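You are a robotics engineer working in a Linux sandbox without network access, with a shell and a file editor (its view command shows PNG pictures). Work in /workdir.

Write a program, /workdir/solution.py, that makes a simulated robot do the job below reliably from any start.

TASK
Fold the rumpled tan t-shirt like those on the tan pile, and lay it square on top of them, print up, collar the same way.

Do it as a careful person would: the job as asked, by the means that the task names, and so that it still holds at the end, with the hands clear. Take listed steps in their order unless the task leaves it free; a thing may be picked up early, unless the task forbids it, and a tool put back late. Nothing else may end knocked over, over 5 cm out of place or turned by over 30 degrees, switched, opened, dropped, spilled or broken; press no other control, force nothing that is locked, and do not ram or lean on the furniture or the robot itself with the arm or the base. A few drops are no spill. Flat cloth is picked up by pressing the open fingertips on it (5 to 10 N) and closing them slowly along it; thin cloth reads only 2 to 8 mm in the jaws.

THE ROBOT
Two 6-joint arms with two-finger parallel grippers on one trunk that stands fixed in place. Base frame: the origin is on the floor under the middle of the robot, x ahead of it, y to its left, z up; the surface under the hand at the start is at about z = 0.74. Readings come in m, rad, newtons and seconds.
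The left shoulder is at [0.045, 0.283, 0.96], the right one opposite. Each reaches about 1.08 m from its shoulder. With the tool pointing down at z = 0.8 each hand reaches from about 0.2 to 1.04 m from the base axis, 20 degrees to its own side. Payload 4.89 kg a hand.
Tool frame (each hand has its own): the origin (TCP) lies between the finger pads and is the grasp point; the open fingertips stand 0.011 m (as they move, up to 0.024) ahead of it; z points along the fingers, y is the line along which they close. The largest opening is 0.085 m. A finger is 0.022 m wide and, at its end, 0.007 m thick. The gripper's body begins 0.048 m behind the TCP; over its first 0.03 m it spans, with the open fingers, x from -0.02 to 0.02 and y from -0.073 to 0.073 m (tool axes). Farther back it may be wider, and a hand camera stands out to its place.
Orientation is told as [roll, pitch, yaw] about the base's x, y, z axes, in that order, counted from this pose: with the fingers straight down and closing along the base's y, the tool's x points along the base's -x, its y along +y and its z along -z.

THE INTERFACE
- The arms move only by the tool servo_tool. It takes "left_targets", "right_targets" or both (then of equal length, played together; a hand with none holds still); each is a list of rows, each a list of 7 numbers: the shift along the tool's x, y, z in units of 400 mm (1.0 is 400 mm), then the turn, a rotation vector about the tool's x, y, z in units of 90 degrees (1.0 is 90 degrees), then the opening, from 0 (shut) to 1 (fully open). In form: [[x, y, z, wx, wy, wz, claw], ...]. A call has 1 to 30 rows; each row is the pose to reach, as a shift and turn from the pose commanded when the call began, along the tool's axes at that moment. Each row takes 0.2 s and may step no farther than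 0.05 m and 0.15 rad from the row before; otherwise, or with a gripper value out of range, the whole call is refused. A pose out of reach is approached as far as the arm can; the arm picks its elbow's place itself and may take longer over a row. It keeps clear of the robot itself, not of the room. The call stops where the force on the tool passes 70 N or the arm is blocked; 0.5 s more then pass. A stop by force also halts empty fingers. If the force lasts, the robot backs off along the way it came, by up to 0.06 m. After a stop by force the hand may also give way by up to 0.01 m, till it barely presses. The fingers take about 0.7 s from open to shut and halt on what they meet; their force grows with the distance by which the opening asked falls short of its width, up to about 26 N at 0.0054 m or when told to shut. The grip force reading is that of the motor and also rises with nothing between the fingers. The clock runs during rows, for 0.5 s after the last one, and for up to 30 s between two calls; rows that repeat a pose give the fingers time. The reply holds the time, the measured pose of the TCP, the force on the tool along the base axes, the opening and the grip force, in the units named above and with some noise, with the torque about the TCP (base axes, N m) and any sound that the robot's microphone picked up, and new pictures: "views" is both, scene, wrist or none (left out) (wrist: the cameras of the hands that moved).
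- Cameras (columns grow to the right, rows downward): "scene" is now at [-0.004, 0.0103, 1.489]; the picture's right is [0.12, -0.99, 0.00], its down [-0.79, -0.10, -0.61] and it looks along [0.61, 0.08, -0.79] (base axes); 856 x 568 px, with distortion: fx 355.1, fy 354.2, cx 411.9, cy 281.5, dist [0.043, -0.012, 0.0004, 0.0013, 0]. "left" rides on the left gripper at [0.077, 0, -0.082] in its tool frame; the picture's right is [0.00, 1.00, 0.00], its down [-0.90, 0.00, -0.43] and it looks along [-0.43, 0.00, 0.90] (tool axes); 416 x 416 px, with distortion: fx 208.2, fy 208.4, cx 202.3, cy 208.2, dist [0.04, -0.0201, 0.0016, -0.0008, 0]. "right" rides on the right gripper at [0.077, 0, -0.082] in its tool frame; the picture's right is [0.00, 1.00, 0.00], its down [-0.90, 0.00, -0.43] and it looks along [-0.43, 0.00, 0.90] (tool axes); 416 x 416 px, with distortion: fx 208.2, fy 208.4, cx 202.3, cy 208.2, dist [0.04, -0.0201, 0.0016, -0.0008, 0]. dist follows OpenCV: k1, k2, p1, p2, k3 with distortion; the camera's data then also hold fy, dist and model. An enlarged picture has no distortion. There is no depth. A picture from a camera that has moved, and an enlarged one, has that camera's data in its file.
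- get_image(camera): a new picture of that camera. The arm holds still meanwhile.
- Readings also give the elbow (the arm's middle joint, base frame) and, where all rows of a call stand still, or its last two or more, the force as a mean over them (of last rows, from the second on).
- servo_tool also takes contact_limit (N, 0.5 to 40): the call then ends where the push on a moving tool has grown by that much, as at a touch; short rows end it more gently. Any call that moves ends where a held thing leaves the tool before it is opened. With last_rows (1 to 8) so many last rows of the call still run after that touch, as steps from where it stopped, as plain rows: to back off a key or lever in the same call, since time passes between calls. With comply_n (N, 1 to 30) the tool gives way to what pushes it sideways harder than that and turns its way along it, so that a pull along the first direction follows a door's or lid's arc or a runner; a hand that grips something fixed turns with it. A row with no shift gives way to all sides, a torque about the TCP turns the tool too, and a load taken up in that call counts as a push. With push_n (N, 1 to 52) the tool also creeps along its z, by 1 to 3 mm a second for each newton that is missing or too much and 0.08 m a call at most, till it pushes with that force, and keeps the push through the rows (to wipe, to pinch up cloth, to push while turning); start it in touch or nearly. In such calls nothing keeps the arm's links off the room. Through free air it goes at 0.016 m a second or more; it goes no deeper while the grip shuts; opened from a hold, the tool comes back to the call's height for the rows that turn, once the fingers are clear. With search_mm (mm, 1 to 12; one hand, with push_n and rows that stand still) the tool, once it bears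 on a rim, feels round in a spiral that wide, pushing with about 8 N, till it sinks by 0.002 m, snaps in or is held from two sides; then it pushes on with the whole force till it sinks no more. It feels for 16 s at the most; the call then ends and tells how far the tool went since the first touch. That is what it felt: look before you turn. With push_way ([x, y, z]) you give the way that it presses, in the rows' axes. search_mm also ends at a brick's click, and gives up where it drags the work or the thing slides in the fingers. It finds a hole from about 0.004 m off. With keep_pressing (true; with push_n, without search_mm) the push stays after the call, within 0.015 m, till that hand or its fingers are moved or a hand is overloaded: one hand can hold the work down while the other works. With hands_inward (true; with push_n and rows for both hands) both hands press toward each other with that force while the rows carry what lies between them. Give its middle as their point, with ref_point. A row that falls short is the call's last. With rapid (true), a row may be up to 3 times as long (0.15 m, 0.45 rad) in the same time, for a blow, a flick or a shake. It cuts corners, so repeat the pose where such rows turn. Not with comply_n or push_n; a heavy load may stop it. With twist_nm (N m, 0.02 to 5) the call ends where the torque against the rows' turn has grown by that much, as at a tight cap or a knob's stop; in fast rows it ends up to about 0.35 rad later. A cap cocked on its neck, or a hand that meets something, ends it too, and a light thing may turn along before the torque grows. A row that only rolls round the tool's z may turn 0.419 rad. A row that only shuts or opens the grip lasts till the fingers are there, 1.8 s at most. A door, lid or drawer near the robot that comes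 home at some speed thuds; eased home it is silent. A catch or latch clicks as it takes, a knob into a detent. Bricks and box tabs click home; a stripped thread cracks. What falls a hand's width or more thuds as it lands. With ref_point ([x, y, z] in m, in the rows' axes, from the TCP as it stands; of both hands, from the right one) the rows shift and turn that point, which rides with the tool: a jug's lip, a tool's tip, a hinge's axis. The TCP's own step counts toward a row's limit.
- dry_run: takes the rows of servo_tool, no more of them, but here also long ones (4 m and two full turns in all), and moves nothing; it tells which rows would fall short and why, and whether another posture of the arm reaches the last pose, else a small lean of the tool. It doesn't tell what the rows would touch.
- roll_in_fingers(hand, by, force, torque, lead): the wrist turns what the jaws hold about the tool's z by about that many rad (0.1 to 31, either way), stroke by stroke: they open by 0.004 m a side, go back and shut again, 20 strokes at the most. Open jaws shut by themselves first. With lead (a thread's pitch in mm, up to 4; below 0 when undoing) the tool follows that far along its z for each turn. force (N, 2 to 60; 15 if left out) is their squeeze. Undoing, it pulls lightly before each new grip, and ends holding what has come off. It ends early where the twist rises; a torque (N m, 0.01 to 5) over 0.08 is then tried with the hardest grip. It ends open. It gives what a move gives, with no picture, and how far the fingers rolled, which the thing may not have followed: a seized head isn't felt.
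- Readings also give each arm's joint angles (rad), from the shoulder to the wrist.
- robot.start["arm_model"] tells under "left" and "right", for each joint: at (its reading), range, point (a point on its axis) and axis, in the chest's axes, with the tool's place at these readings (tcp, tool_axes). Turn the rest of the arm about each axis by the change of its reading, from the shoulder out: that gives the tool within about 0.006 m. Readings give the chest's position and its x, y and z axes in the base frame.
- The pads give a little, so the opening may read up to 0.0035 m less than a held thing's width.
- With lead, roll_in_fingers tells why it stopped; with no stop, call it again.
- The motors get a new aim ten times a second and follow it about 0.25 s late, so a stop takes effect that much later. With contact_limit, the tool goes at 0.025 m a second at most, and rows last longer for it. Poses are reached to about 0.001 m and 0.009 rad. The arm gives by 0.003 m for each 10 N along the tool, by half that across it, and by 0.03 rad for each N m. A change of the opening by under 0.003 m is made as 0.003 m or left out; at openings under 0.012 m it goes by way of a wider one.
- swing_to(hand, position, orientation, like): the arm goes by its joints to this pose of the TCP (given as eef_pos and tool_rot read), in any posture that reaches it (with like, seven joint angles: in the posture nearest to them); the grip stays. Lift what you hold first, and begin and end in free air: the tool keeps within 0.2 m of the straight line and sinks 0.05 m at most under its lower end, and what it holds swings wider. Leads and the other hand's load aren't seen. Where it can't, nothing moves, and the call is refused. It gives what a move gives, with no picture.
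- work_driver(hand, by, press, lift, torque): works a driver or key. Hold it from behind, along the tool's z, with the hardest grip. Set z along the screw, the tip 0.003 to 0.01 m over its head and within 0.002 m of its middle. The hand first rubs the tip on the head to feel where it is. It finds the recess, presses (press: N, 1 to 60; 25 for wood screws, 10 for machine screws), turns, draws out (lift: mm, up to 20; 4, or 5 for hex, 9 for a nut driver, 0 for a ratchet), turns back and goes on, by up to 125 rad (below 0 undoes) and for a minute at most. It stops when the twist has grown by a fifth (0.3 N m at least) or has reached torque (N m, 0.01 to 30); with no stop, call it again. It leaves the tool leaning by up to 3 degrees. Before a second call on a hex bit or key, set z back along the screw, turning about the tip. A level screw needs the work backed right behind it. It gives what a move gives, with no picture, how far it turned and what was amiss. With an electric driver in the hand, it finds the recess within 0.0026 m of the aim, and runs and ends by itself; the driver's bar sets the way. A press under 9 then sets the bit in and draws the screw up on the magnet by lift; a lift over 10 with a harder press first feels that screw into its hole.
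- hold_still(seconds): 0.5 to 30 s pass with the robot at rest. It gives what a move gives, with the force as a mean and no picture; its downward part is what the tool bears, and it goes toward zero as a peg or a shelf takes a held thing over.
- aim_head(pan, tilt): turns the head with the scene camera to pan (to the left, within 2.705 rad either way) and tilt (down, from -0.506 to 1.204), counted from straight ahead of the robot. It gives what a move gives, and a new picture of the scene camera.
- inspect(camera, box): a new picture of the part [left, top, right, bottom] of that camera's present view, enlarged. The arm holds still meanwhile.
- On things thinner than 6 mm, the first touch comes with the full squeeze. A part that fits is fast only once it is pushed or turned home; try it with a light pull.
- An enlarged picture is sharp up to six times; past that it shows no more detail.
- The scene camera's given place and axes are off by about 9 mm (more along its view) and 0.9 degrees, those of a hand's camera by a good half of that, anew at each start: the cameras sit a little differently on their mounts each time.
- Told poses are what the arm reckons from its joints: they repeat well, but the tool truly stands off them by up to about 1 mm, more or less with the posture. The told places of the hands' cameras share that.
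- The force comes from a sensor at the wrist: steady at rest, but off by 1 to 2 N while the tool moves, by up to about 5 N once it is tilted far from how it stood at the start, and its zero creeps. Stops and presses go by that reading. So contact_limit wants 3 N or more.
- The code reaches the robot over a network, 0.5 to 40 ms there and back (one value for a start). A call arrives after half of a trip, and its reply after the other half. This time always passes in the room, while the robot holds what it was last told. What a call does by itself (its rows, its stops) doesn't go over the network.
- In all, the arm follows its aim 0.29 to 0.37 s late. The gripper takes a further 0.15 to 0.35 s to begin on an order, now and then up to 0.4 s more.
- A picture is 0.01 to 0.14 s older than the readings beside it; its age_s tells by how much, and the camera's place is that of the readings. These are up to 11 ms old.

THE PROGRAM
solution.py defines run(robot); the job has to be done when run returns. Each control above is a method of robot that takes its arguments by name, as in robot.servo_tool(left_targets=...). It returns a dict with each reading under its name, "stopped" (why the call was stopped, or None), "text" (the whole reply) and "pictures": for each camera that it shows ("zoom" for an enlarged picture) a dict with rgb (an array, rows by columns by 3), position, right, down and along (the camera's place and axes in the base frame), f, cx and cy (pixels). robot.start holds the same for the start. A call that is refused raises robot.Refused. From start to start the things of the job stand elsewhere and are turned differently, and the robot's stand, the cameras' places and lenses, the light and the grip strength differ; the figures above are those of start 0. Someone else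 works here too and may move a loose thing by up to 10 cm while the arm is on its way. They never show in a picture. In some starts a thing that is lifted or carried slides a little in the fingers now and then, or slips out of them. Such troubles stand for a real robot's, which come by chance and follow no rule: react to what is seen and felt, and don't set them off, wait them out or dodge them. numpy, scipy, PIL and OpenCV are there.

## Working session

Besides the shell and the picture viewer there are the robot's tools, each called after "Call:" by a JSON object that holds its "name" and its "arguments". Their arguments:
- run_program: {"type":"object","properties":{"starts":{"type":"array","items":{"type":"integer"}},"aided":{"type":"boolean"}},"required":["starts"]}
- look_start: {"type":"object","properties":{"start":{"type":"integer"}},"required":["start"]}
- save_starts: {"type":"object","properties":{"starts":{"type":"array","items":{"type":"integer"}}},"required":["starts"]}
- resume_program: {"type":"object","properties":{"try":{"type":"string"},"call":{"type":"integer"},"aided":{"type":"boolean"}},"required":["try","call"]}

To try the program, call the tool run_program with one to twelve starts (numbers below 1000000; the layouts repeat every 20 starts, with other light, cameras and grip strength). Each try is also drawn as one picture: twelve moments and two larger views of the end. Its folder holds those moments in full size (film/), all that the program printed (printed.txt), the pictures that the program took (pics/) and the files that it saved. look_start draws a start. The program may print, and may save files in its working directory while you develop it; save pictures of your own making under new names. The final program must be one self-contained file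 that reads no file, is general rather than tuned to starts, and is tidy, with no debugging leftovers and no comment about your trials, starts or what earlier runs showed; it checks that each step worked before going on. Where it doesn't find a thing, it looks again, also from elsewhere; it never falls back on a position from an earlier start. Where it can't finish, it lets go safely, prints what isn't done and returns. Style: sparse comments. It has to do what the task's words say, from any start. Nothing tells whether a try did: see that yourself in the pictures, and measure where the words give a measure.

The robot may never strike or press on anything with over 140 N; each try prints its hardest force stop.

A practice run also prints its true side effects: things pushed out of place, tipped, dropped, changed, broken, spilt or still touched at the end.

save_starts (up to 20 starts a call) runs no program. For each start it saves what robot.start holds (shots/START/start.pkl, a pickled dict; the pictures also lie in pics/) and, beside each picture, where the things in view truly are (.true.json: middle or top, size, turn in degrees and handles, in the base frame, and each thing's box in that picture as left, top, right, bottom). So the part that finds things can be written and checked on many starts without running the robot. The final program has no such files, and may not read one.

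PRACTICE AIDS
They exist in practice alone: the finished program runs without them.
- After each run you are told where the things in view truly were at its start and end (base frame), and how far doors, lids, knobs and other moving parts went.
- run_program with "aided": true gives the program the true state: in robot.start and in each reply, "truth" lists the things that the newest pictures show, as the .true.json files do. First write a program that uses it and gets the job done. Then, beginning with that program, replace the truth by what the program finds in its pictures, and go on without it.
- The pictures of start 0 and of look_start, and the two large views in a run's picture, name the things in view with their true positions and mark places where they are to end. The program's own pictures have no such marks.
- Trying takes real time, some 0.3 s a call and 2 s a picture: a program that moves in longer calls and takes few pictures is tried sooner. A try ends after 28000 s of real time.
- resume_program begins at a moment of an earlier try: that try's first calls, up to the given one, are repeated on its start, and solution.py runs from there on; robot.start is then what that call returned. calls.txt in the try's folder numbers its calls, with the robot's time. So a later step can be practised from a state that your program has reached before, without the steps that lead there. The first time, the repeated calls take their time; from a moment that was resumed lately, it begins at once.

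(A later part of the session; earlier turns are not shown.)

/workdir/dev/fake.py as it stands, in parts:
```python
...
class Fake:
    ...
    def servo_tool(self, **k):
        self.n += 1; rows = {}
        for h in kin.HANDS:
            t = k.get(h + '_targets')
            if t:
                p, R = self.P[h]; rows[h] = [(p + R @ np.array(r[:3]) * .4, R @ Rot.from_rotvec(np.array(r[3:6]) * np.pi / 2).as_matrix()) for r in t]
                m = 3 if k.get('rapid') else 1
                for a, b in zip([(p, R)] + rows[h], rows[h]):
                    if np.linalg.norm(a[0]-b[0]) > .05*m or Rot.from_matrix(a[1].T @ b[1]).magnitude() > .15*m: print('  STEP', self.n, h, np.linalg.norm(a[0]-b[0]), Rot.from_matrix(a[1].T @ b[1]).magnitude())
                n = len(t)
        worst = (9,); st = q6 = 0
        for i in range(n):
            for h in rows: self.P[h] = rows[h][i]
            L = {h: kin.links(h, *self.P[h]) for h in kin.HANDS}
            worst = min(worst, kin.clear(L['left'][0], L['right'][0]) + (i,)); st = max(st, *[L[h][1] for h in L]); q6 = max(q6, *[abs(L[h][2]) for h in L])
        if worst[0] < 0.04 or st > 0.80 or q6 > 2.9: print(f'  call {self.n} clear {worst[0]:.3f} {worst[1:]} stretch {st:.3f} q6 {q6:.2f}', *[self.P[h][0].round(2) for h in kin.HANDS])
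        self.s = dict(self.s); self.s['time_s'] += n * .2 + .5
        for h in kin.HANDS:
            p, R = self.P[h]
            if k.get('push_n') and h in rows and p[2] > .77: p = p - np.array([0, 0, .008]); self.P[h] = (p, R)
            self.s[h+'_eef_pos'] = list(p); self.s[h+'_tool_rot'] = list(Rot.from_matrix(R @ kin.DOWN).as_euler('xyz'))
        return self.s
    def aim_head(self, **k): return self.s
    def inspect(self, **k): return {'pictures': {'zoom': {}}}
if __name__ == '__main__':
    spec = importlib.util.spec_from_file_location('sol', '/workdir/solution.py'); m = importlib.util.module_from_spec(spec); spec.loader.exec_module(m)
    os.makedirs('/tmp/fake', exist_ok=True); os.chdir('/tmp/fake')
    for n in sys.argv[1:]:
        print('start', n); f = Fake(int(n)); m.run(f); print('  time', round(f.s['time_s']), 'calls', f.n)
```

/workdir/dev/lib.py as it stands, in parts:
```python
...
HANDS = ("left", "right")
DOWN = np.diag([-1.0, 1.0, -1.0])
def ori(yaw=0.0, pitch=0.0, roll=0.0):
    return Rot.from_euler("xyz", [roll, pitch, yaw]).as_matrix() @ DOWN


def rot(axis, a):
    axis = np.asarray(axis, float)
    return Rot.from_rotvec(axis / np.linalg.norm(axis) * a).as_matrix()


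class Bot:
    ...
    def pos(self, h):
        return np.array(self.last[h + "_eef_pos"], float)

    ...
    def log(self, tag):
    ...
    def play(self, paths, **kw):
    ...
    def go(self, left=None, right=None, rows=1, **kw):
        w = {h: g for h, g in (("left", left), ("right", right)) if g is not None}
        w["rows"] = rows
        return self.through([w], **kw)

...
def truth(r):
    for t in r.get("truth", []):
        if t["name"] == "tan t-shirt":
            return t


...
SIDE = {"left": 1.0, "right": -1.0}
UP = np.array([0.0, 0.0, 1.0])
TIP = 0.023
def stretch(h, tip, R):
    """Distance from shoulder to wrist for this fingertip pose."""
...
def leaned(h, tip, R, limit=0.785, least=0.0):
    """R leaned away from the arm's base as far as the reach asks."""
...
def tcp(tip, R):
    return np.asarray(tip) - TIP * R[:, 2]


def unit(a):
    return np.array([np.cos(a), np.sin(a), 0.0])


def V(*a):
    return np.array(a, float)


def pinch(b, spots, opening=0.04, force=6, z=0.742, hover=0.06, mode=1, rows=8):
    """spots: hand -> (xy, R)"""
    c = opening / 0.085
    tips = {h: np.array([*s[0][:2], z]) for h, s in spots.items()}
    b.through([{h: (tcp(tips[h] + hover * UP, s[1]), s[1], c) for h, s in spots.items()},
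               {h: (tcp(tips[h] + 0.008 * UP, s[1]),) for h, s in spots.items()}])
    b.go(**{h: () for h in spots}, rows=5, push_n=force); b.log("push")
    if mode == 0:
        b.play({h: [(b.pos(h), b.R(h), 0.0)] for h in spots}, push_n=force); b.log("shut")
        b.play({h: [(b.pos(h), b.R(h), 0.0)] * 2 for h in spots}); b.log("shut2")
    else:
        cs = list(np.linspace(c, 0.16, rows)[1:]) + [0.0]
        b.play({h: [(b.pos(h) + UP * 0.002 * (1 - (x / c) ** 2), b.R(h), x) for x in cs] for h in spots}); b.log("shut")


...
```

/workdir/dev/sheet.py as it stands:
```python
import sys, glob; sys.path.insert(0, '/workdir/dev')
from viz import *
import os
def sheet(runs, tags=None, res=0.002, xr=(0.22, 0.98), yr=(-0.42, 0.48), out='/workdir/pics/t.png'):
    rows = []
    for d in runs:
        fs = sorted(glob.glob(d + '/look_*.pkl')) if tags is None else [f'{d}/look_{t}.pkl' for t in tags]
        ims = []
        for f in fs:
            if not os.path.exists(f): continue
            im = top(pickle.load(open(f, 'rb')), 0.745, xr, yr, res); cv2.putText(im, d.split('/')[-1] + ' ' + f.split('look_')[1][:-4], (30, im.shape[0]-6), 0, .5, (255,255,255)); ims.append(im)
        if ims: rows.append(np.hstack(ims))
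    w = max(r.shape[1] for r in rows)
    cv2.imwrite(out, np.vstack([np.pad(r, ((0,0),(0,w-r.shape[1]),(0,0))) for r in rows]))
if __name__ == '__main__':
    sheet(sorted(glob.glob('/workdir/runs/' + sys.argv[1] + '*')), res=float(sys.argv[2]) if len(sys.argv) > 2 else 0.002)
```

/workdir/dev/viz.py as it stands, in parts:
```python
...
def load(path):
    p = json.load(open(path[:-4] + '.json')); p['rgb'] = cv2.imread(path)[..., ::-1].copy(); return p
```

View /workdir/pics/t.png

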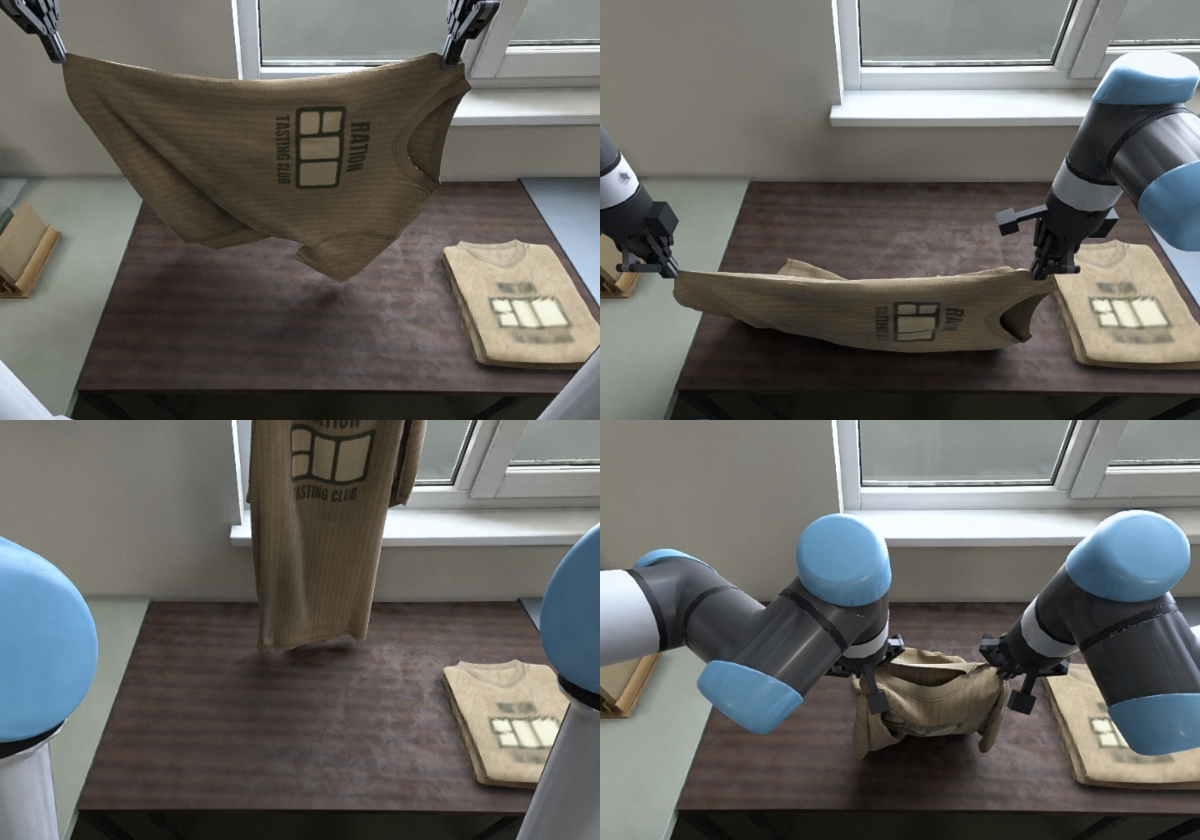

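```bash
cd /workdir
python3 - <<'E'
s=open('/workdir/dev/lib.py').read()
s=s[:s.index('def pinch(')]
s+='''def slerp(A, B, t):
    return A @ Rot.from_rotvec(t * Rot.from_matrix(A.T @ B).as_rotvec()).as_matrix()


def plan(b, keys, limit=0.785):
    """keys: dicts hand -> (fingertip, orientation[, claw]), with an optional step."""
    hands = [h for h in HANDS if any(h in k for k in keys)]
    now = {h: (b.pos(h) + TIP * b.R(h)[:, 2], b.R(h), b.claw[h]) for h in hands}
    fine, cost = [{h: (b.pos(h), b.R(h), b.claw[h]) for h in hands}], [0.0]
    for key in keys:
        goal = {h: tuple(n if g is None else g for n, g in zip(now[h], tuple(key.get(h, ())) + (None,) * 3)) for h in hands}
        step = key.get("step", 0.045)
        n = 2 + int(max(np.linalg.norm(goal[h][0] - now[h][0]) for h in hands) / 0.03)
        for t in np.arange(1, n + 1) / n:
            w = {}
            for h in hands:
                tip = now[h][0] + t * (goal[h][0] - now[h][0])
                Q = leaned(h, tip, slerp(now[h][1], goal[h][1], t), limit)
                w[h] = (tcp(tip, Q), Q, goal[h][2])
            cost.append(cost[-1] + 1e-6 + max(max(np.linalg.norm(w[h][0] - fine[-1][h][0]) / step, Rot.from_matrix(fine[-1][h][1].T @ w[h][1]).magnitude() / (0.13 if step < 0.05 else 0.4)) for h in hands))
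            fine.append(w)
        now = goal
    rows = {h: [] for h in hands}
    n = int(np.ceil(cost[-1]))
    for x in np.arange(1, n + 1) / n * cost[-1]:
        i = min(np.searchsorted(cost, x), len(cost) - 1)
        t = (x - cost[i - 1]) / (cost[i] - cost[i - 1])
        for h in hands:
            (p0, R0, _), (p1, R1, c) = fine[i - 1][h], fine[i][h]
            rows[h].append((p0 + t * (p1 - p0), slerp(R0, R1, t), c))
    return rows


def move(b, keys, limit=0.785, **kw):
    return b.play(plan(b, keys, limit), **kw)


def tip_of(b, h):
    return b.pos(h) + TIP * b.R(h)[:, 2]


TABLE = 0.74


def at(p, z):
    return V(p[0], p[1], TABLE + z)


def pinch(b, spots, opening=0.04, force=8, depth=0.004, hover=0.07, regrip=False, tag=""):
    """spots: hand -> (xy, R)"""
    c = opening / 0.085
    R = {}
    for h, (p, Q) in spots.items():
        for a in sorted(np.arange(-0.7, 0.71, 0.02), key=abs):
            R[h] = rot(Q[:, 1], a) @ Q
            if stretch(h, at(p, 0), R[h]) < 0.783:
                break
    lift = {h: 0.011 * abs(R[h][2, 0]) for h in spots}
    move(b, [{h: (at(s[0], hover), R[h], c) for h, s in spots.items()}], views="wrist")
    move(b, [{h: (at(s[0], 0.02),) for h, s in spots.items()}, {"step": 0.012, **{h: (at(s[0], depth + lift[h]),) for h, s in spots.items()}}])
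    for k in range(4):
        b.go(**{h: () for h in spots}, rows=3, push_n=force)
        if all(b.last[h + "_ft_force"][2] > force - 2.5 for h in spots):
            break
    b.log(f"push{tag} {k}")
    b.play({h: [(b.pos(h), b.R(h), 0.0)] for h in spots}, push_n=force); b.log("shut" + tag)
    weak = [h for h in spots if b.last[h + "_grip_force"] < 14 and b.last[h + "_opening"] > 0.001]
    if regrip and weak:
        b.play({h: [(b.pos(h), b.R(h), x) for x in ((b.last[h + "_opening"] + regrip) / 0.085, 0.0)] for h in weak}); b.log("reshut")
    return R


def release(b, hands=HANDS, c=0.3, away=None):
    b.go(**{h: (None, None, c) for h in hands})
    keys = [{"step": 0.02, **{h: (tip_of(b, h) + away[h],) for h in hands}}] if away else []
    keys.append({h: (tip_of(b, h) + (away[h] if away else 0) - 0.03 * b.R(h)[:, 2] + 0.06 * UP,) for h in hands})
    return keys


def shoot(b, tag, scene=True):
    import pickle
    pics = {k: dict(v) for k, v in b.last["pictures"].items()}
    if scene:
        r = b.robot.inspect(camera="scene", box=b.box)
        if "truth" in r:
            b.last["truth"] = r["truth"]
        pics["scene"] = dict(r["pictures"]["zoom"])
    b.log(tag)
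    pickle.dump(pics, open(f"{'look' if scene else 'cal'}_{tag}.pkl", "wb"))
    return pics


def look(b, tag, keys=()):
    move(b, list(keys) + [{h: (np.array([0.5, 0.28 * SIDE[h], 1.13]), ori()) for h in HANDS}], views="wrist")
    return shoot(b, tag)


def view_box(pic):
    P = np.array([[x, y, 0.74] for x in (0.25, 0.98) for y in (-0.75, 0.5)]) - pic["position"]
    u = pic["cx"] + pic["f"] * (P @ pic["right"]) / (P @ pic["along"]); v = pic["cy"] + pic["f"] * (P @ pic["down"]) / (P @ pic["along"])
    return [int(max(u.min(), 0)), int(max(v.min(), 0)), int(min(u.max(), 855)), int(min(v.max(), 567))]


def pair(c, head, s, rel, tilt=0.0, step=0.045, splay=0.4):
    """Both hands, the left one to the left of the heading."""
    across = unit(head + np.pi / 2)
    w = {"step": step}
    for h in HANDS:
        tip = c + SIDE[h] * s * across
        near = max(0.0, -SIDE[h] * across[0]) ** 2 * min(1.0, (tip[2] - TABLE) / 0.1) * (s < 0.2)
        w[h] = (tip, rot(V(0, 1, 0), -splay * near) @ rot(across, -tilt) @ ori(head + rel[h]))
    return w


def pairs(frames, rel, n=5, **kw):
    out = []
    for f0, f1 in zip(frames, frames[1:]):
        for t in np.arange(1, n + 1) / n:
            g = [np.asarray(x) + t * (np.asarray(y) - np.asarray(x)) for x, y in zip(f0[:4], f1[:4])]
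            out.append(pair(g[0], float(g[1]), float(g[2]), rel, float(g[3]), *f1[4:], **kw))
    return out
'''
open('/workdir/dev/lib.py','w').write(s)
s=open('/workdir/dev/sheet.py').read()
s=s.replace("im = top(pickle.load(open(f, 'rb')), 0.745, xr, yr, res)","p = pickle.load(open(f, 'rb')); im = top(p.get('scene', p), 0.745, xr, yr, res, grid=res < 0.0015)")
open('/workdir/dev/sheet.py','w').write(s)
s=open('/workdir/dev/fake.py').read()
s=s.replace("            if k.get('push_n') and h in rows and p[2] > .77: p = p - np.array([0, 0, .008]); self.P[h] = (p, R)\n","            self.s[h+'_ft_force'] = [0, 0, k.get('push_n', 0)]\n")
s=s.replace("    def inspect(self, **k): return {'pictures': {'zoom': {}}}","""    def inspect(self, **k):
        self.k = getattr(self, 'k', -1) + 1
        own = [None, [[0.555, 0.35, 0.743], [0.268, 0.216, 0.724], [0.56, -0.147, 0.741], [0.761, 0.058, 0.745]], [[.44,.31,.74],[.735,.29,.74],[.85,-.16,.74],[.56,-.16,.74]], [[.44,.31,.74],[.55,.31,.74],[.45,-.16,.74],[.56,-.16,.74]]]
        neck = [None, [.749,-.211,.74], [.5,-.345,.74], [.5,-.345,.74], [.5,.34,.76]]
        if self.k == 0: return {'pictures': {'zoom': {}}, 'truth': self.start['truth']}
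        return {'pictures': {'zoom': {}}, 'truth': [{'name': 'tan t-shirt', 'own_corners': own[min(self.k, 3)], 'neck': neck[min(self.k, 4)], 'top_z': 0, 'lies_open': 0}]}""")
open('/workdir/dev/fake.py','w').write(s)
E
cat > dev/e4.py <<'E'

def run(robot):
    b = Bot(robot)
    n = [0.5077, 0.6649, 0.5792, 0.5861, 0.5961, 0.5277, 0.6743, 0.5381, 0.6681, 0.5246].index(robot.start["left_eef_pos"][0])
    shake = n % 2
    tension = (0.0, 0.015, 0.03)[n % 3]
    g4 = ("across", "ridge", "across2")[(n // 2) % 3]
    high4 = (0.28, 0.16)[(n // 3) % 2]
    g5 = ("side", "ridge", "sidetilt", "side", "ridge", "sidetilt", "sidefix", "sidefix", "sidefix", "side")[n]
    low5 = n in (1, 3, 5, 7)
    regrip = (0.004, 0.0, 0.008)[n % 3]
    print(n, shake, tension, g4, high4, g5, low5, regrip)
    t = truth(robot.start)
    b.box = view_box(robot.aim_head(pan=-0.12, tilt=0.92)["pictures"]["scene"])
    look(b, "0")
    move(b, [{"left": (V(0.62, 0.12, 1.0), ori(-1.3)), "right": (V(0.55, -0.25, 1.0), ori(1.3))}], views="wrist"); shoot(b, "a", False)
    move(b, [{"left": (V(0.62, 0.15, 1.05), ori(-2.7)), "right": (V(0.6, -0.5, 1.05), ori(2.2))}], views="wrist"); shoot(b, "b", False)
    move(b, [{"left": (V(0.66, 0.15, 0.98), ori(-0.5, 0.3)), "right": (V(0.6, -0.45, 1.0), ori(0, 0.3))}], views="wrist"); shoot(b, "c", False)
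    neck = np.array(t["neck"]); a, c = np.array(t["own_corners"][2]), np.array(t["own_corners"][3])
    yaw = np.arctan2(-(c - a)[0], (c - a)[1]) - 0.045
    pk = dict(regrip=regrip)

    # G1
    c0 = neck - 0.035 * unit(yaw); rel = {"left": 0.5, "right": -0.5}
    w = pair(at(c0, 0), yaw, 0.13, rel)
    pinch(b, {h: w[h] for h in HANDS}, **pk, tag="1")
    H = np.radians(-58); e = unit(H); C1 = V(0.74, -0.20, 0); s = 0.122
    top = at(C1 - 0.60 * e, 0.68)
    move(b, pairs([(at(c0, 0.002), yaw, 0.13, 0), (at(c0, 0.08), yaw, s, 0.15), (V(0.58, 0.1, 1.1), -0.2, s, 0.4), (top, H, s, 0.5)], rel)); b.log("hang")
    if shake:
        move(b, pairs([(top, H, s, 0.5)] + [(top + d * e, H, s, 0.5, 0.1) for d in (0.1, 0, 0.1, 0)], rel, n=1), rapid=True); b.log("shake")
    move(b, pairs([(top, H, s, 0.5), (at(C1 - 0.57 * e, 0.62), H, s, 0.5), (at(C1 - 0.06 * e, 0.06), H, s, 0.4), (at(C1, 0.014), H, s, 0.2)], rel)); b.log("laid")
    look(b, "1", release(b))

    # G2
    t = truth(b.last); O = at(t["neck"], 0) + 0.017 * e; f = unit(H + np.pi / 2)
    sh = O - 0.062 * e + 0.13 * f; hem = at(t["own_corners"][0], 0) + 0.014 * e - 0.02 * f
    pinch(b, {"left": (hem, ori(H)), "right": (sh, ori(H))}, opening=0.035, **pk, tag="2")
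    XC, Y0 = 0.50, -0.362
    L = 0.606 + tension
    def line(x, z, skew, step=0.045):
        return {"left": (V(x - skew, Y0 + 0.062 + L * np.cos(np.arcsin(skew / L)), TABLE + z), ori(-np.pi / 2)), "right": (V(x, Y0 + 0.062, TABLE + z), ori(-np.pi / 2)), "step": step}
    d = (hem - sh) / np.linalg.norm(hem - sh); mid = (hem + sh) / 2
    move(b, [{"left": (at(mid + d * L / 2, 0.12),), "right": (at(mid - d * L / 2, 0.12),)}, line(0.78, 0.42, 0.12), line(0.87, 0.52, 0.078)], views="scene"); b.log("hang2")
    k1 = line(XC - 0.125, 0.016, 0.075, 0.03); k1["left"] = (k1["left"][0] + V(0.01, 0, 0.025), k1["left"][1])
    yh = k1["left"][0][1] - tension
    move(b, [line(0.85, 0.46, 0.078), line(XC - 0.06, 0.06, 0.078), k1]); b.log("laid2")
    move(b, [{"left": (V(XC - 0.14, yh, TABLE + 0.06),), "step": 0.025}, {"left": (V(XC - 0.068, yh, TABLE + 0.02),), "step": 0.025}])
    look(b, "2", release(b))

    # G3
    t = truth(b.last); own = np.array(t["own_corners"]); xc = t["neck"][0]; O = at(t["neck"], 0) + V(0, -0.017, 0)
    g = {"left": own[1] + V(-0.02, -0.016, 0), "right": own[2] + V(-0.026, 0.0, 0)}
    pinch(b, {"left": (g["left"], ori(-np.pi / 2)), "right": (g["right"], ori(0))}, opening=0.035, **pk, tag="3")
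    flat = {"left": V(XC + 0.20, O[1] + 0.662, 0), "right": V(xc + 0.315, O[1] + 0.21, 0)}
    end = {"left": V(XC + 0.068, O[1] + 0.662, 0), "right": V(xc - 0.022, O[1] + 0.21, 0)}
    keys = []
    for a in np.linspace(0, np.pi, 10)[1:]:
        keys.append({"step": 0.035, **{h: (at((flat[h] + end[h]) / 2 + (flat[h] - end[h]) / 2 * np.cos(a), 0.02 * a / np.pi + 0.8 * np.linalg.norm(flat[h] - end[h]) / 2 * np.sin(a)),) for h in HANDS}})
    move(b, keys); b.log("fold3")
    look(b, "3", release(b))

    # G4
    t = truth(b.last); own = np.array(t["own_corners"]); H = -np.pi / 2; e = unit(H); O = at(t["neck"], 0) + 0.017 * e
    yhem = own[:2, 1].mean()
    if g4 == "ridge":
        rel = {"left": 0.0, "right": 0.0}; c = O - 0.07 * e; s = 0.118; op = 0.04; s2 = s - 0.01; veff = 0.08
    else:
        rel = {"left": np.pi / 2, "right": np.pi / 2}; op = 0.06 if g4 == "across" else 0.045; c = O - (0.085 - op / 2) * e; s = s2 = 0.122; veff = 0.08
    w = pair(at(c, 0), H, s, rel)
    pinch(b, {h: w[h] for h in HANDS}, opening=op, depth=0.006, **pk, tag="4")
    d = V(XC, yhem - (veff - 0.045), 0)
    move(b, pairs([(at(c, 0.004), H, s, 0), (at(c - 0.08 * e, 0.11), H, s2, 0), (at((c + d) / 2, high4), H, s2, 0.1), (at(d + 0.1 * e, 0.12), H, s2, 0.3), (at(d, 0.025), H, s2, 0.4 if g4 == "ridge" else 0.2, 0.03)], rel)); b.log("half")
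    look(b, "4", release(b, c=0.2, away={h: -0.04 * e for h in HANDS}))

    # G5
    H = np.pi / 2; e = unit(H); c = V(XC, yhem - 0.045, 0); rel = {"left": 0.0, "right": 0.0}
    s, op, force = {"side": (0.125, 0.06, 10), "sidetilt": (0.125, 0.06, 10), "sidefix": (0.125, 0.06, 10), "ridge": (0.105, 0.06, 16)}[g5]
    w = pair(at(c, 0), H, s, rel)
    if g5 in ("sidetilt", "sidefix"):
        w = {h: (w[h][0], rot(e, -0.15 * SIDE[h]) @ w[h][1]) for h in HANDS}
    if g5 == "sidefix":
        cc = op / 0.085
        move(b, [{h: (at(w[h][0], 0.08), w[h][1], cc) for h in HANDS}], views="wrist")
        move(b, [{h: (at(w[h][0], 0.012),) for h in HANDS}])
        b.go(left=(), right=(), rows=8, push_n=force); b.log("push5")
        b.play({h: [(b.pos(h) - SIDE[h] * unit(H + np.pi / 2) * 0.02 * k / 3, b.R(h), (cc * 2 / 3, cc / 3, 0)[k - 1]) for k in (1, 2, 3)] for h in HANDS}, push_n=force); b.log("shut5")
        s -= 0.02
    else:
        pinch(b, {h: w[h] for h in HANDS}, opening=op, force=force, depth=0.012, **pk, tag="5")
    s2 = 0.10 if g5 != "ridge" else 0.09
    P = V(0.516, -0.563, 0); fin = P + V(0.186 - 0.095, 0, 0)
    if low5:
        fr = [(at(c, 0.005), H, s, 0), (at(c, 0.06), H, s2, 0.1), (V(0.55, 0.2, 0.95), 0.8, s2, 0.3), (V(0.52, -0.1, 0.98), 0, s2, 0.3), (V(0.42, -0.50, 1.0), -0.2, s2, 0.3), (V(0.42, -0.563, 0.95), 0, s2, 0.3), (at(fin, 0.065), 0, s2, 0.3, 0.03)]
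    else:
        fr = [(at(c, 0.005), H, s, 0), (at(c - 0.03 * e, 0.08), H, s2, 0.1), (V(0.5, 0.1, 1.05), 1.0, s2, 0.4), (V(0.45, -0.2, 1.11), 0, s2, 0.4), (V(0.30, -0.563, 1.11), 0, s2, 0.4), (V(0.33, -0.563, 1.05), 0, s2, 0.4), (at(fin - V(0.05, 0, 0), 0.10), 0, s2, 0.3), (at(fin, 0.065), 0, s2, 0.3, 0.03)]
    move(b, pairs(fr[:4], rel), views="scene"); b.log("hang5")
    move(b, pairs(fr[3:], rel), limit=0.8, views="both"); b.log("laid5")
    look(b, "5", release(b, c=0.4))
E
cat dev/lib.py dev/e4.py > solution.py; python3 dev/fake.py 0 2 3 13
```

```text
start 0
0 0 0.0 across 0.28 side False 0.004
  call 10 clear 0.023 (1, 6, 23) stretch 0.784 q6 2.91 [0.52 0.38 1.44] [0.3  0.24 1.44]
  call 11 clear 0.038 (1, 6, 0) stretch 0.785 q6 2.89 [ 0.84 -0.13  0.78] [ 0.63 -0.26  0.78]
  call 37 clear 0.020 (0, 5, 15) stretch 0.784 q6 1.15 [0.62 0.28 0.79] [0.38 0.28 0.79]
  call 38 clear 0.031 (4, 5, 0) stretch 0.696 q6 1.05 [0.62 0.28 0.79] [0.38 0.28 0.79]
  call 39 clear 0.013 (4, 4, 5) stretch 0.751 q6 1.08 [0.5  0.28 1.15] [ 0.5  -0.28  1.15]
  call 46 clear -0.068 (2, 1, 8) stretch 0.799 q6 1.55 [ 0.6  -0.45  0.82] [ 0.6  -0.66  0.83]
  time 105 calls 48
start 2
2 0 0.03 ridge 0.28 sidetilt False 0.008
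  call 10 clear 0.023 (1, 6, 22) stretch 0.784 q6 2.91 [0.52 0.38 1.44] [0.3  0.24 1.44]
  call 11 clear 0.038 (1, 6, 0) stretch 0.785 q6 2.89 [ 0.84 -0.13  0.78] [ 0.63 -0.26  0.78]
  call 37 clear 0.007 (4, 5, 19) stretch 0.780 q6 2.72 [0.61 0.28 0.79] [0.39 0.28 0.79]
  call 38 clear 0.007 (4, 5, 0) stretch 0.754 q6 2.68 [0.61 0.28 0.79] [0.39 0.28 0.79]
  call 39 clear -0.012 (4, 4, 5) stretch 0.785 q6 2.71 [0.5  0.28 1.15] [ 0.5  -0.28  1.15]
  call 46 clear -0.068 (2, 1, 8) stretch 0.799 q6 1.55 [ 0.6  -0.45  0.82] [ 0.6  -0.66  0.83]
  time 105 calls 48
start 3
3 1 0.0 ridge 0.16 side True 0.004
  call 10 clear 0.023 (1, 6, 22) stretch 0.784 q6 2.91 [0.52 0.38 1.44] [0.3  0.24 1.44]
  call 11 clear 0.023 (1, 6, 4) stretch 0.784 q6 2.91 [0.52 0.38 1.44] [0.3  0.24 1.44]
  call 12 clear 0.038 (1, 6, 0) stretch 0.785 q6 2.89 [ 0.84 -0.13  0.78] [ 0.63 -0.26  0.78]
  call 38 clear 0.007 (4, 5, 16) stretch 0.780 q6 2.72 [0.61 0.28 0.79] [0.39 0.28 0.79]
  call 39 clear 0.007 (4, 5, 0) stretch 0.754 q6 2.68 [0.61 0.28 0.79] [0.39 0.28 0.79]
  call 40 clear -0.012 (4, 4, 5) stretch 0.785 q6 2.71 [0.5  0.28 1.15] [ 0.5  -0.28  1.15]
  call 47 clear 0.002 (4, 0, 11) stretch 0.799 q6 1.09 [ 0.6  -0.45  0.82] [ 0.6  -0.66  0.83]
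  time 105 calls 49
start 13
6 0 0.0 across 0.28 sidefix False 0.004
  call 10 clear 0.023 (1, 6, 23) stretch 0.784 q6 2.91 [0.52 0.38 1.44] [0.3  0.24 1.44]
  call 11 clear 0.038 (1, 6, 0) stretch 0.785 q6 2.89 [ 0.84 -0.13  0.78] [ 0.63 -0.26  0.78]
  call 37 clear 0.020 (0, 5, 15) stretch 0.784 q6 1.15 [0.62 0.28 0.79] [0.38 0.28 0.79]
  call 38 clear 0.031 (4, 5, 0) stretch 0.696 q6 1.05 [0.62 0.28 0.79] [0.38 0.28 0.79]
  call 39 clear 0.013 (4, 4, 5) stretch 0.751 q6 1.08 [0.5  0.28 1.15] [ 0.5  -0.28  1.15]
  call 45 clear -0.068 (2, 1, 8) stretch 0.799 q6 1.55 [ 0.6  -0.45  0.82] [ 0.6  -0.66  0.83]
  time 106 calls 47
```

```bash
cd /workdir; ls -la dev runs; cat dev/lib.py
```

```text
dev:
total 60
drwxr-xr-x 2 agent agent  4096 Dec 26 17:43 .
drwxr-xr-x 7 agent agent  4096 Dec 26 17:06 ..
-rw-r--r-- 1 agent agent  1502 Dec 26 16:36 e1.py
-rw-r--r-- 1 agent agent  2369 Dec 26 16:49 e2.py
-rw-r--r-- 1 agent agent  4672 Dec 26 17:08 e3.py
-rw-r--r-- 1 agent agent  6803 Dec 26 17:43 e4.py
-rw-r--r-- 1 agent agent  3100 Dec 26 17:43 fake.py
-rw-r--r-- 1 agent agent  1739 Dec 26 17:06 kin.py
-rw-r--r-- 1 agent agent 10098 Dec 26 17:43 lib.py
-rw-r--r-- 1 agent agent   968 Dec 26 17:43 sheet.py
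-rw-r--r-- 1 agent agent  1583 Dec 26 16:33 viz.py

runs:
total 44
drwxr-xr-x 11 agent agent 4096 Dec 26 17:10 .
drwxr-xr-x  7 agent agent 4096 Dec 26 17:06 ..
drwxr-xr-x  4 agent agent 4096 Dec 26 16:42 002_start0
drwxr-xr-x  4 agent agent 4096 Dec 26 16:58 003_start0
drwxr-xr-x  4 agent agent 4096 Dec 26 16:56 003_start3
drwxr-xr-x  4 agent agent 4096 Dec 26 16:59 003_start4
drwxr-xr-x  4 agent agent 4096 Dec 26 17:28 004_start0
drwxr-xr-x  4 agent agent 4096 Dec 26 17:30 004_start1
drwxr-xr-x  4 agent agent 4096 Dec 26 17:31 004_start2
drwxr-xr-x  4 agent agent 4096 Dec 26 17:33 004_start3
drwxr-xr-x  4 agent agent 4096 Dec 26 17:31 004_start4
import time
import numpy as np
import cv2
from scipy.spatial.transform import Rotation as Rot

HANDS = ("left", "right")
DOWN = np.diag([-1.0, 1.0, -1.0])


def ori(yaw=0.0, pitch=0.0, roll=0.0):
    return Rot.from_euler("xyz", [roll, pitch, yaw]).as_matrix() @ DOWN


def rot(axis, a):
    axis = np.asarray(axis, float)
    return Rot.from_rotvec(axis / np.linalg.norm(axis) * a).as_matrix()


class Bot:
    def __init__(self, robot):
        self.robot = robot
        self.last = robot.start
        self.claw = {h: (1.0 if robot.start[h + "_opening"] > 0.08 else 0.0 if robot.start[h + "_opening"] < 0.015 else robot.start[h + "_opening"] / 0.085) for h in HANDS}
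        self.t0 = time.time()

    def pos(self, h):
        return np.array(self.last[h + "_eef_pos"], float)

    def R(self, h):
        r, p, y = self.last[h + "_tool_rot"]
        return ori(y, p, r)

    def log(self, tag):
        s = self.last
        with open("log.txt", "a") as f:
            print(f"[{tag}] t={s['time_s']:.1f} real={time.time()-self.t0:.0f} stop={(s['stopped'] or '')[:70]}", *[
                f"| {h[0]} p={s[h+'_eef_pos']} F={s[h+'_ft_force']} o={s[h+'_opening']} g={s[h+'_grip_force']}" for h in HANDS], file=f)
            t = truth(s)
            if t:
                print("     own", t["own_corners"], "neck", t["neck"], "top", t["top_z"], "open", t["lies_open"], file=f)

    def play(self, paths, **kw):
        n = len(next(iter(paths.values())))
        for a in range(0, n, 30):
            args = {}
            for h, path in paths.items():
                p0, R0 = self.pos(h), self.R(h)
                rows = []
                for p, R, c in path[a:a + 30]:
                    rows.append([*(R0.T @ (p - p0) / 0.4), *(Rot.from_matrix(R0.T @ R).as_rotvec() / (np.pi / 2)), c])
                args[h + "_targets"] = [[float(v) for v in r] for r in rows]
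                self.claw[h] = rows[-1][6]
            self.last = self.robot.servo_tool(**args, **kw)
            if self.last["stopped"]:
                break
        return self.last

    def through(self, ways, step=0.045, turn=0.13, hold=0, **kw):
        """ways: list of {hand: (p, R, claw)}; None keeps the value."""
        hands = [h for h in HANDS if any(h in w for w in ways)]
        now = {h: (self.pos(h), self.R(h), self.claw[h]) for h in hands}
        paths = {h: [] for h in hands}
        for w in ways:
            goal, n = {}, 1
            for h in hands:
                g = tuple(w.get(h, ())) + (None,) * 3
                goal[h] = tuple(now[h][i] if g[i] is None else g[i] for i in range(3))
                ang = Rot.from_matrix(now[h][1].T @ goal[h][1]).magnitude()
                n = max(n, int(np.ceil(np.linalg.norm(np.asarray(goal[h][0]) - now[h][0]) / w.get("step", step))), int(np.ceil(ang / turn)))
            n = max(n, w.get("rows", 1))
            for h in hands:
                (p0, R0, c0), (p1, R1, c1) = now[h], goal[h]
                rv = Rot.from_matrix(R0.T @ R1).as_rotvec()
                for k in range(1, n + 1):
                    t = k / n
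                    paths[h].append((p0 + t * (np.asarray(p1) - p0), R0 @ Rot.from_rotvec(rv * t).as_matrix(), c0 + t * (c1 - c0)))
                now[h] = (np.asarray(p1, float), R1, c1)
        for h in hands:
            paths[h] += [paths[h][-1]] * hold
        return self.play(paths, **kw)

    def go(self, left=None, right=None, rows=1, **kw):
        w = {h: g for h, g in (("left", left), ("right", right)) if g is not None}
        w["rows"] = rows
        return self.through([w], **kw)

    def snap(self, cam="scene"):
        return self.robot.get_image(camera=cam)["pictures"][cam]


def truth(r):
    for t in r.get("truth", []):
        if t["name"] == "tan t-shirt":
            return t


BASE = {"left": np.array([0.06, 0.42, 0.96]), "right": np.array([0.06, -0.42, 0.96])}
SIDE = {"left": 1.0, "right": -1.0}
UP = np.array([0.0, 0.0, 1.0])
TIP = 0.023


def stretch(h, tip, R):
    """Distance from shoulder to wrist for this fingertip pose."""
    w = tip - (0.242 + TIP) * R[:, 2] - BASE[h]
    r = max(np.hypot(w[0], w[1]), 0.14)
    a = np.arctan2(w[1], w[0]) + SIDE[h] * np.arcsin(0.134 / r)
    lateral = np.array([-np.sin(a), np.cos(a), 0.0])
    n = np.cross(R[:, 2], lateral)
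    w = w - 0.1 * n / np.linalg.norm(n)
    return np.linalg.norm(w - (w @ lateral) * lateral)


def leaned(h, tip, R, limit=0.785, least=0.0):
    """R leaned away from the arm's base as far as the reach asks."""
    d = tip - BASE[h]
    axis = np.cross(d, UP)
    best = None
    for a in np.arange(least, 1.9, 0.02):
        Q = rot(axis, a) @ R
        s = stretch(h, tip, Q)
        if s <= limit:
            return Q
        if best is None or s < best[0]:
            best = (s, Q)
    return best[1]


def tcp(tip, R):
    return np.asarray(tip) - TIP * R[:, 2]


def unit(a):
    return np.array([np.cos(a), np.sin(a), 0.0])


def V(*a):
    return np.array(a, float)


def slerp(A, B, t):
    return A @ Rot.from_rotvec(t * Rot.from_matrix(A.T @ B).as_rotvec()).as_matrix()


def plan(b, keys, limit=0.785):
    """keys: dicts hand -> (fingertip, orientation[, claw]), with an optional step."""
    hands = [h for h in HANDS if any(h in k for k in keys)]
    now = {h: (b.pos(h) + TIP * b.R(h)[:, 2], b.R(h), b.claw[h]) for h in hands}
    fine, cost = [{h: (b.pos(h), b.R(h), b.claw[h]) for h in hands}], [0.0]
    for key in keys:
        goal = {h: tuple(n if g is None else g for n, g in zip(now[h], tuple(key.get(h, ())) + (None,) * 3)) for h in hands}
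        step = key.get("step", 0.045)
        n = 2 + int(max(np.linalg.norm(goal[h][0] - now[h][0]) for h in hands) / 0.03)
        for t in np.arange(1, n + 1) / n:
            w = {}
            for h in hands:
                tip = now[h][0] + t * (goal[h][0] - now[h][0])
                Q = leaned(h, tip, slerp(now[h][1], goal[h][1], t), limit)
                w[h] = (tcp(tip, Q), Q, goal[h][2])
            cost.append(cost[-1] + 1e-6 + max(max(np.linalg.norm(w[h][0] - fine[-1][h][0]) / step, Rot.from_matrix(fine[-1][h][1].T @ w[h][1]).magnitude() / (0.13 if step < 0.05 else 0.4)) for h in hands))
            fine.append(w)
        now = goal
    rows = {h: [] for h in hands}
    n = int(np.ceil(cost[-1]))
    for x in np.arange(1, n + 1) / n * cost[-1]:
        i = min(np.searchsorted(cost, x), len(cost) - 1)
        t = (x - cost[i - 1]) / (cost[i] - cost[i - 1])
        for h in hands:
            (p0, R0, _), (p1, R1, c) = fine[i - 1][h], fine[i][h]
            rows[h].append((p0 + t * (p1 - p0), slerp(R0, R1, t), c))
    return rows


def move(b, keys, limit=0.785, **kw):
    return b.play(plan(b, keys, limit), **kw)


def tip_of(b, h):
    return b.pos(h) + TIP * b.R(h)[:, 2]


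TABLE = 0.74


def at(p, z):
    return V(p[0], p[1], TABLE + z)


def pinch(b, spots, opening=0.04, force=8, depth=0.004, hover=0.07, regrip=False, tag=""):
    """spots: hand -> (xy, R)"""
    c = opening / 0.085
    R = {}
    for h, (p, Q) in spots.items():
        for a in sorted(np.arange(-0.7, 0.71, 0.02), key=abs):
            R[h] = rot(Q[:, 1], a) @ Q
            if stretch(h, at(p, 0), R[h]) < 0.783:
                break
    lift = {h: 0.011 * abs(R[h][2, 0]) for h in spots}
    move(b, [{h: (at(s[0], hover), R[h], c) for h, s in spots.items()}], views="wrist")
    move(b, [{h: (at(s[0], 0.02),) for h, s in spots.items()}, {"step": 0.012, **{h: (at(s[0], depth + lift[h]),) for h, s in spots.items()}}])
    for k in range(4):
        b.go(**{h: () for h in spots}, rows=3, push_n=force)
        if all(b.last[h + "_ft_force"][2] > force - 2.5 for h in spots):
            break
    b.log(f"push{tag} {k}")
    b.play({h: [(b.pos(h), b.R(h), 0.0)] for h in spots}, push_n=force); b.log("shut" + tag)
    weak = [h for h in spots if b.last[h + "_grip_force"] < 14 and b.last[h + "_opening"] > 0.001]
    if regrip and weak:
        b.play({h: [(b.pos(h), b.R(h), x) for x in ((b.last[h + "_opening"] + regrip) / 0.085, 0.0)] for h in weak}); b.log("reshut")
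    return R


def release(b, hands=HANDS, c=0.3, away=None):
    b.go(**{h: (None, None, c) for h in hands})
    keys = [{"step": 0.02, **{h: (tip_of(b, h) + away[h],) for h in hands}}] if away else []
    keys.append({h: (tip_of(b, h) + (away[h] if away else 0) - 0.03 * b.R(h)[:, 2] + 0.06 * UP,) for h in hands})
    return keys


def shoot(b, tag, scene=True):
    import pickle
    pics = {k: dict(v) for k, v in b.last["pictures"].items()}
    if scene:
        r = b.robot.inspect(camera="scene", box=b.box)
        if "truth" in r:
            b.last["truth"] = r["truth"]
        pics["scene"] = dict(r["pictures"]["zoom"])
    b.log(tag)
    pickle.dump(pics, open(f"{'look' if scene else 'cal'}_{tag}.pkl", "wb"))
    return pics


def look(b, tag, keys=()):
    move(b, list(keys) + [{h: (np.array([0.5, 0.28 * SIDE[h], 1.13]), ori()) for h in HANDS}], views="wrist")
    return shoot(b, tag)


def view_box(pic):
    P = np.array([[x, y, 0.74] for x in (0.25, 0.98) for y in (-0.75, 0.5)]) - pic["position"]
    u = pic["cx"] + pic["f"] * (P @ pic["right"]) / (P @ pic["along"]); v = pic["cy"] + pic["f"] * (P @ pic["down"]) / (P @ pic["along"])
    return [int(max(u.min(), 0)), int(max(v.min(), 0)), int(min(u.max(), 855)), int(min(v.max(), 567))]


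def pair(c, head, s, rel, tilt=0.0, step=0.045, splay=0.4):
    """Both hands, the left one to the left of the heading."""
    across = unit(head + np.pi / 2)
    w = {"step": step}
    for h in HANDS:
        tip = c + SIDE[h] * s * across
        near = max(0.0, -SIDE[h] * across[0]) ** 2 * min(1.0, (tip[2] - TABLE) / 0.1) * (s < 0.2)
        w[h] = (tip, rot(V(0, 1, 0), -splay * near) @ rot(across, -tilt) @ ori(head + rel[h]))
    return w


def pairs(frames, rel, n=5, **kw):
    out = []
    for f0, f1 in zip(frames, frames[1:]):
        for t in np.arange(1, n + 1) / n:
            g = [np.asarray(x) + t * (np.asarray(y) - np.asarray(x)) for x, y in zip(f0[:4], f1[:4])]
            out.append(pair(g[0], float(g[1]), float(g[2]), rel, float(g[3]), *f1[4:], **kw))
    return out
```

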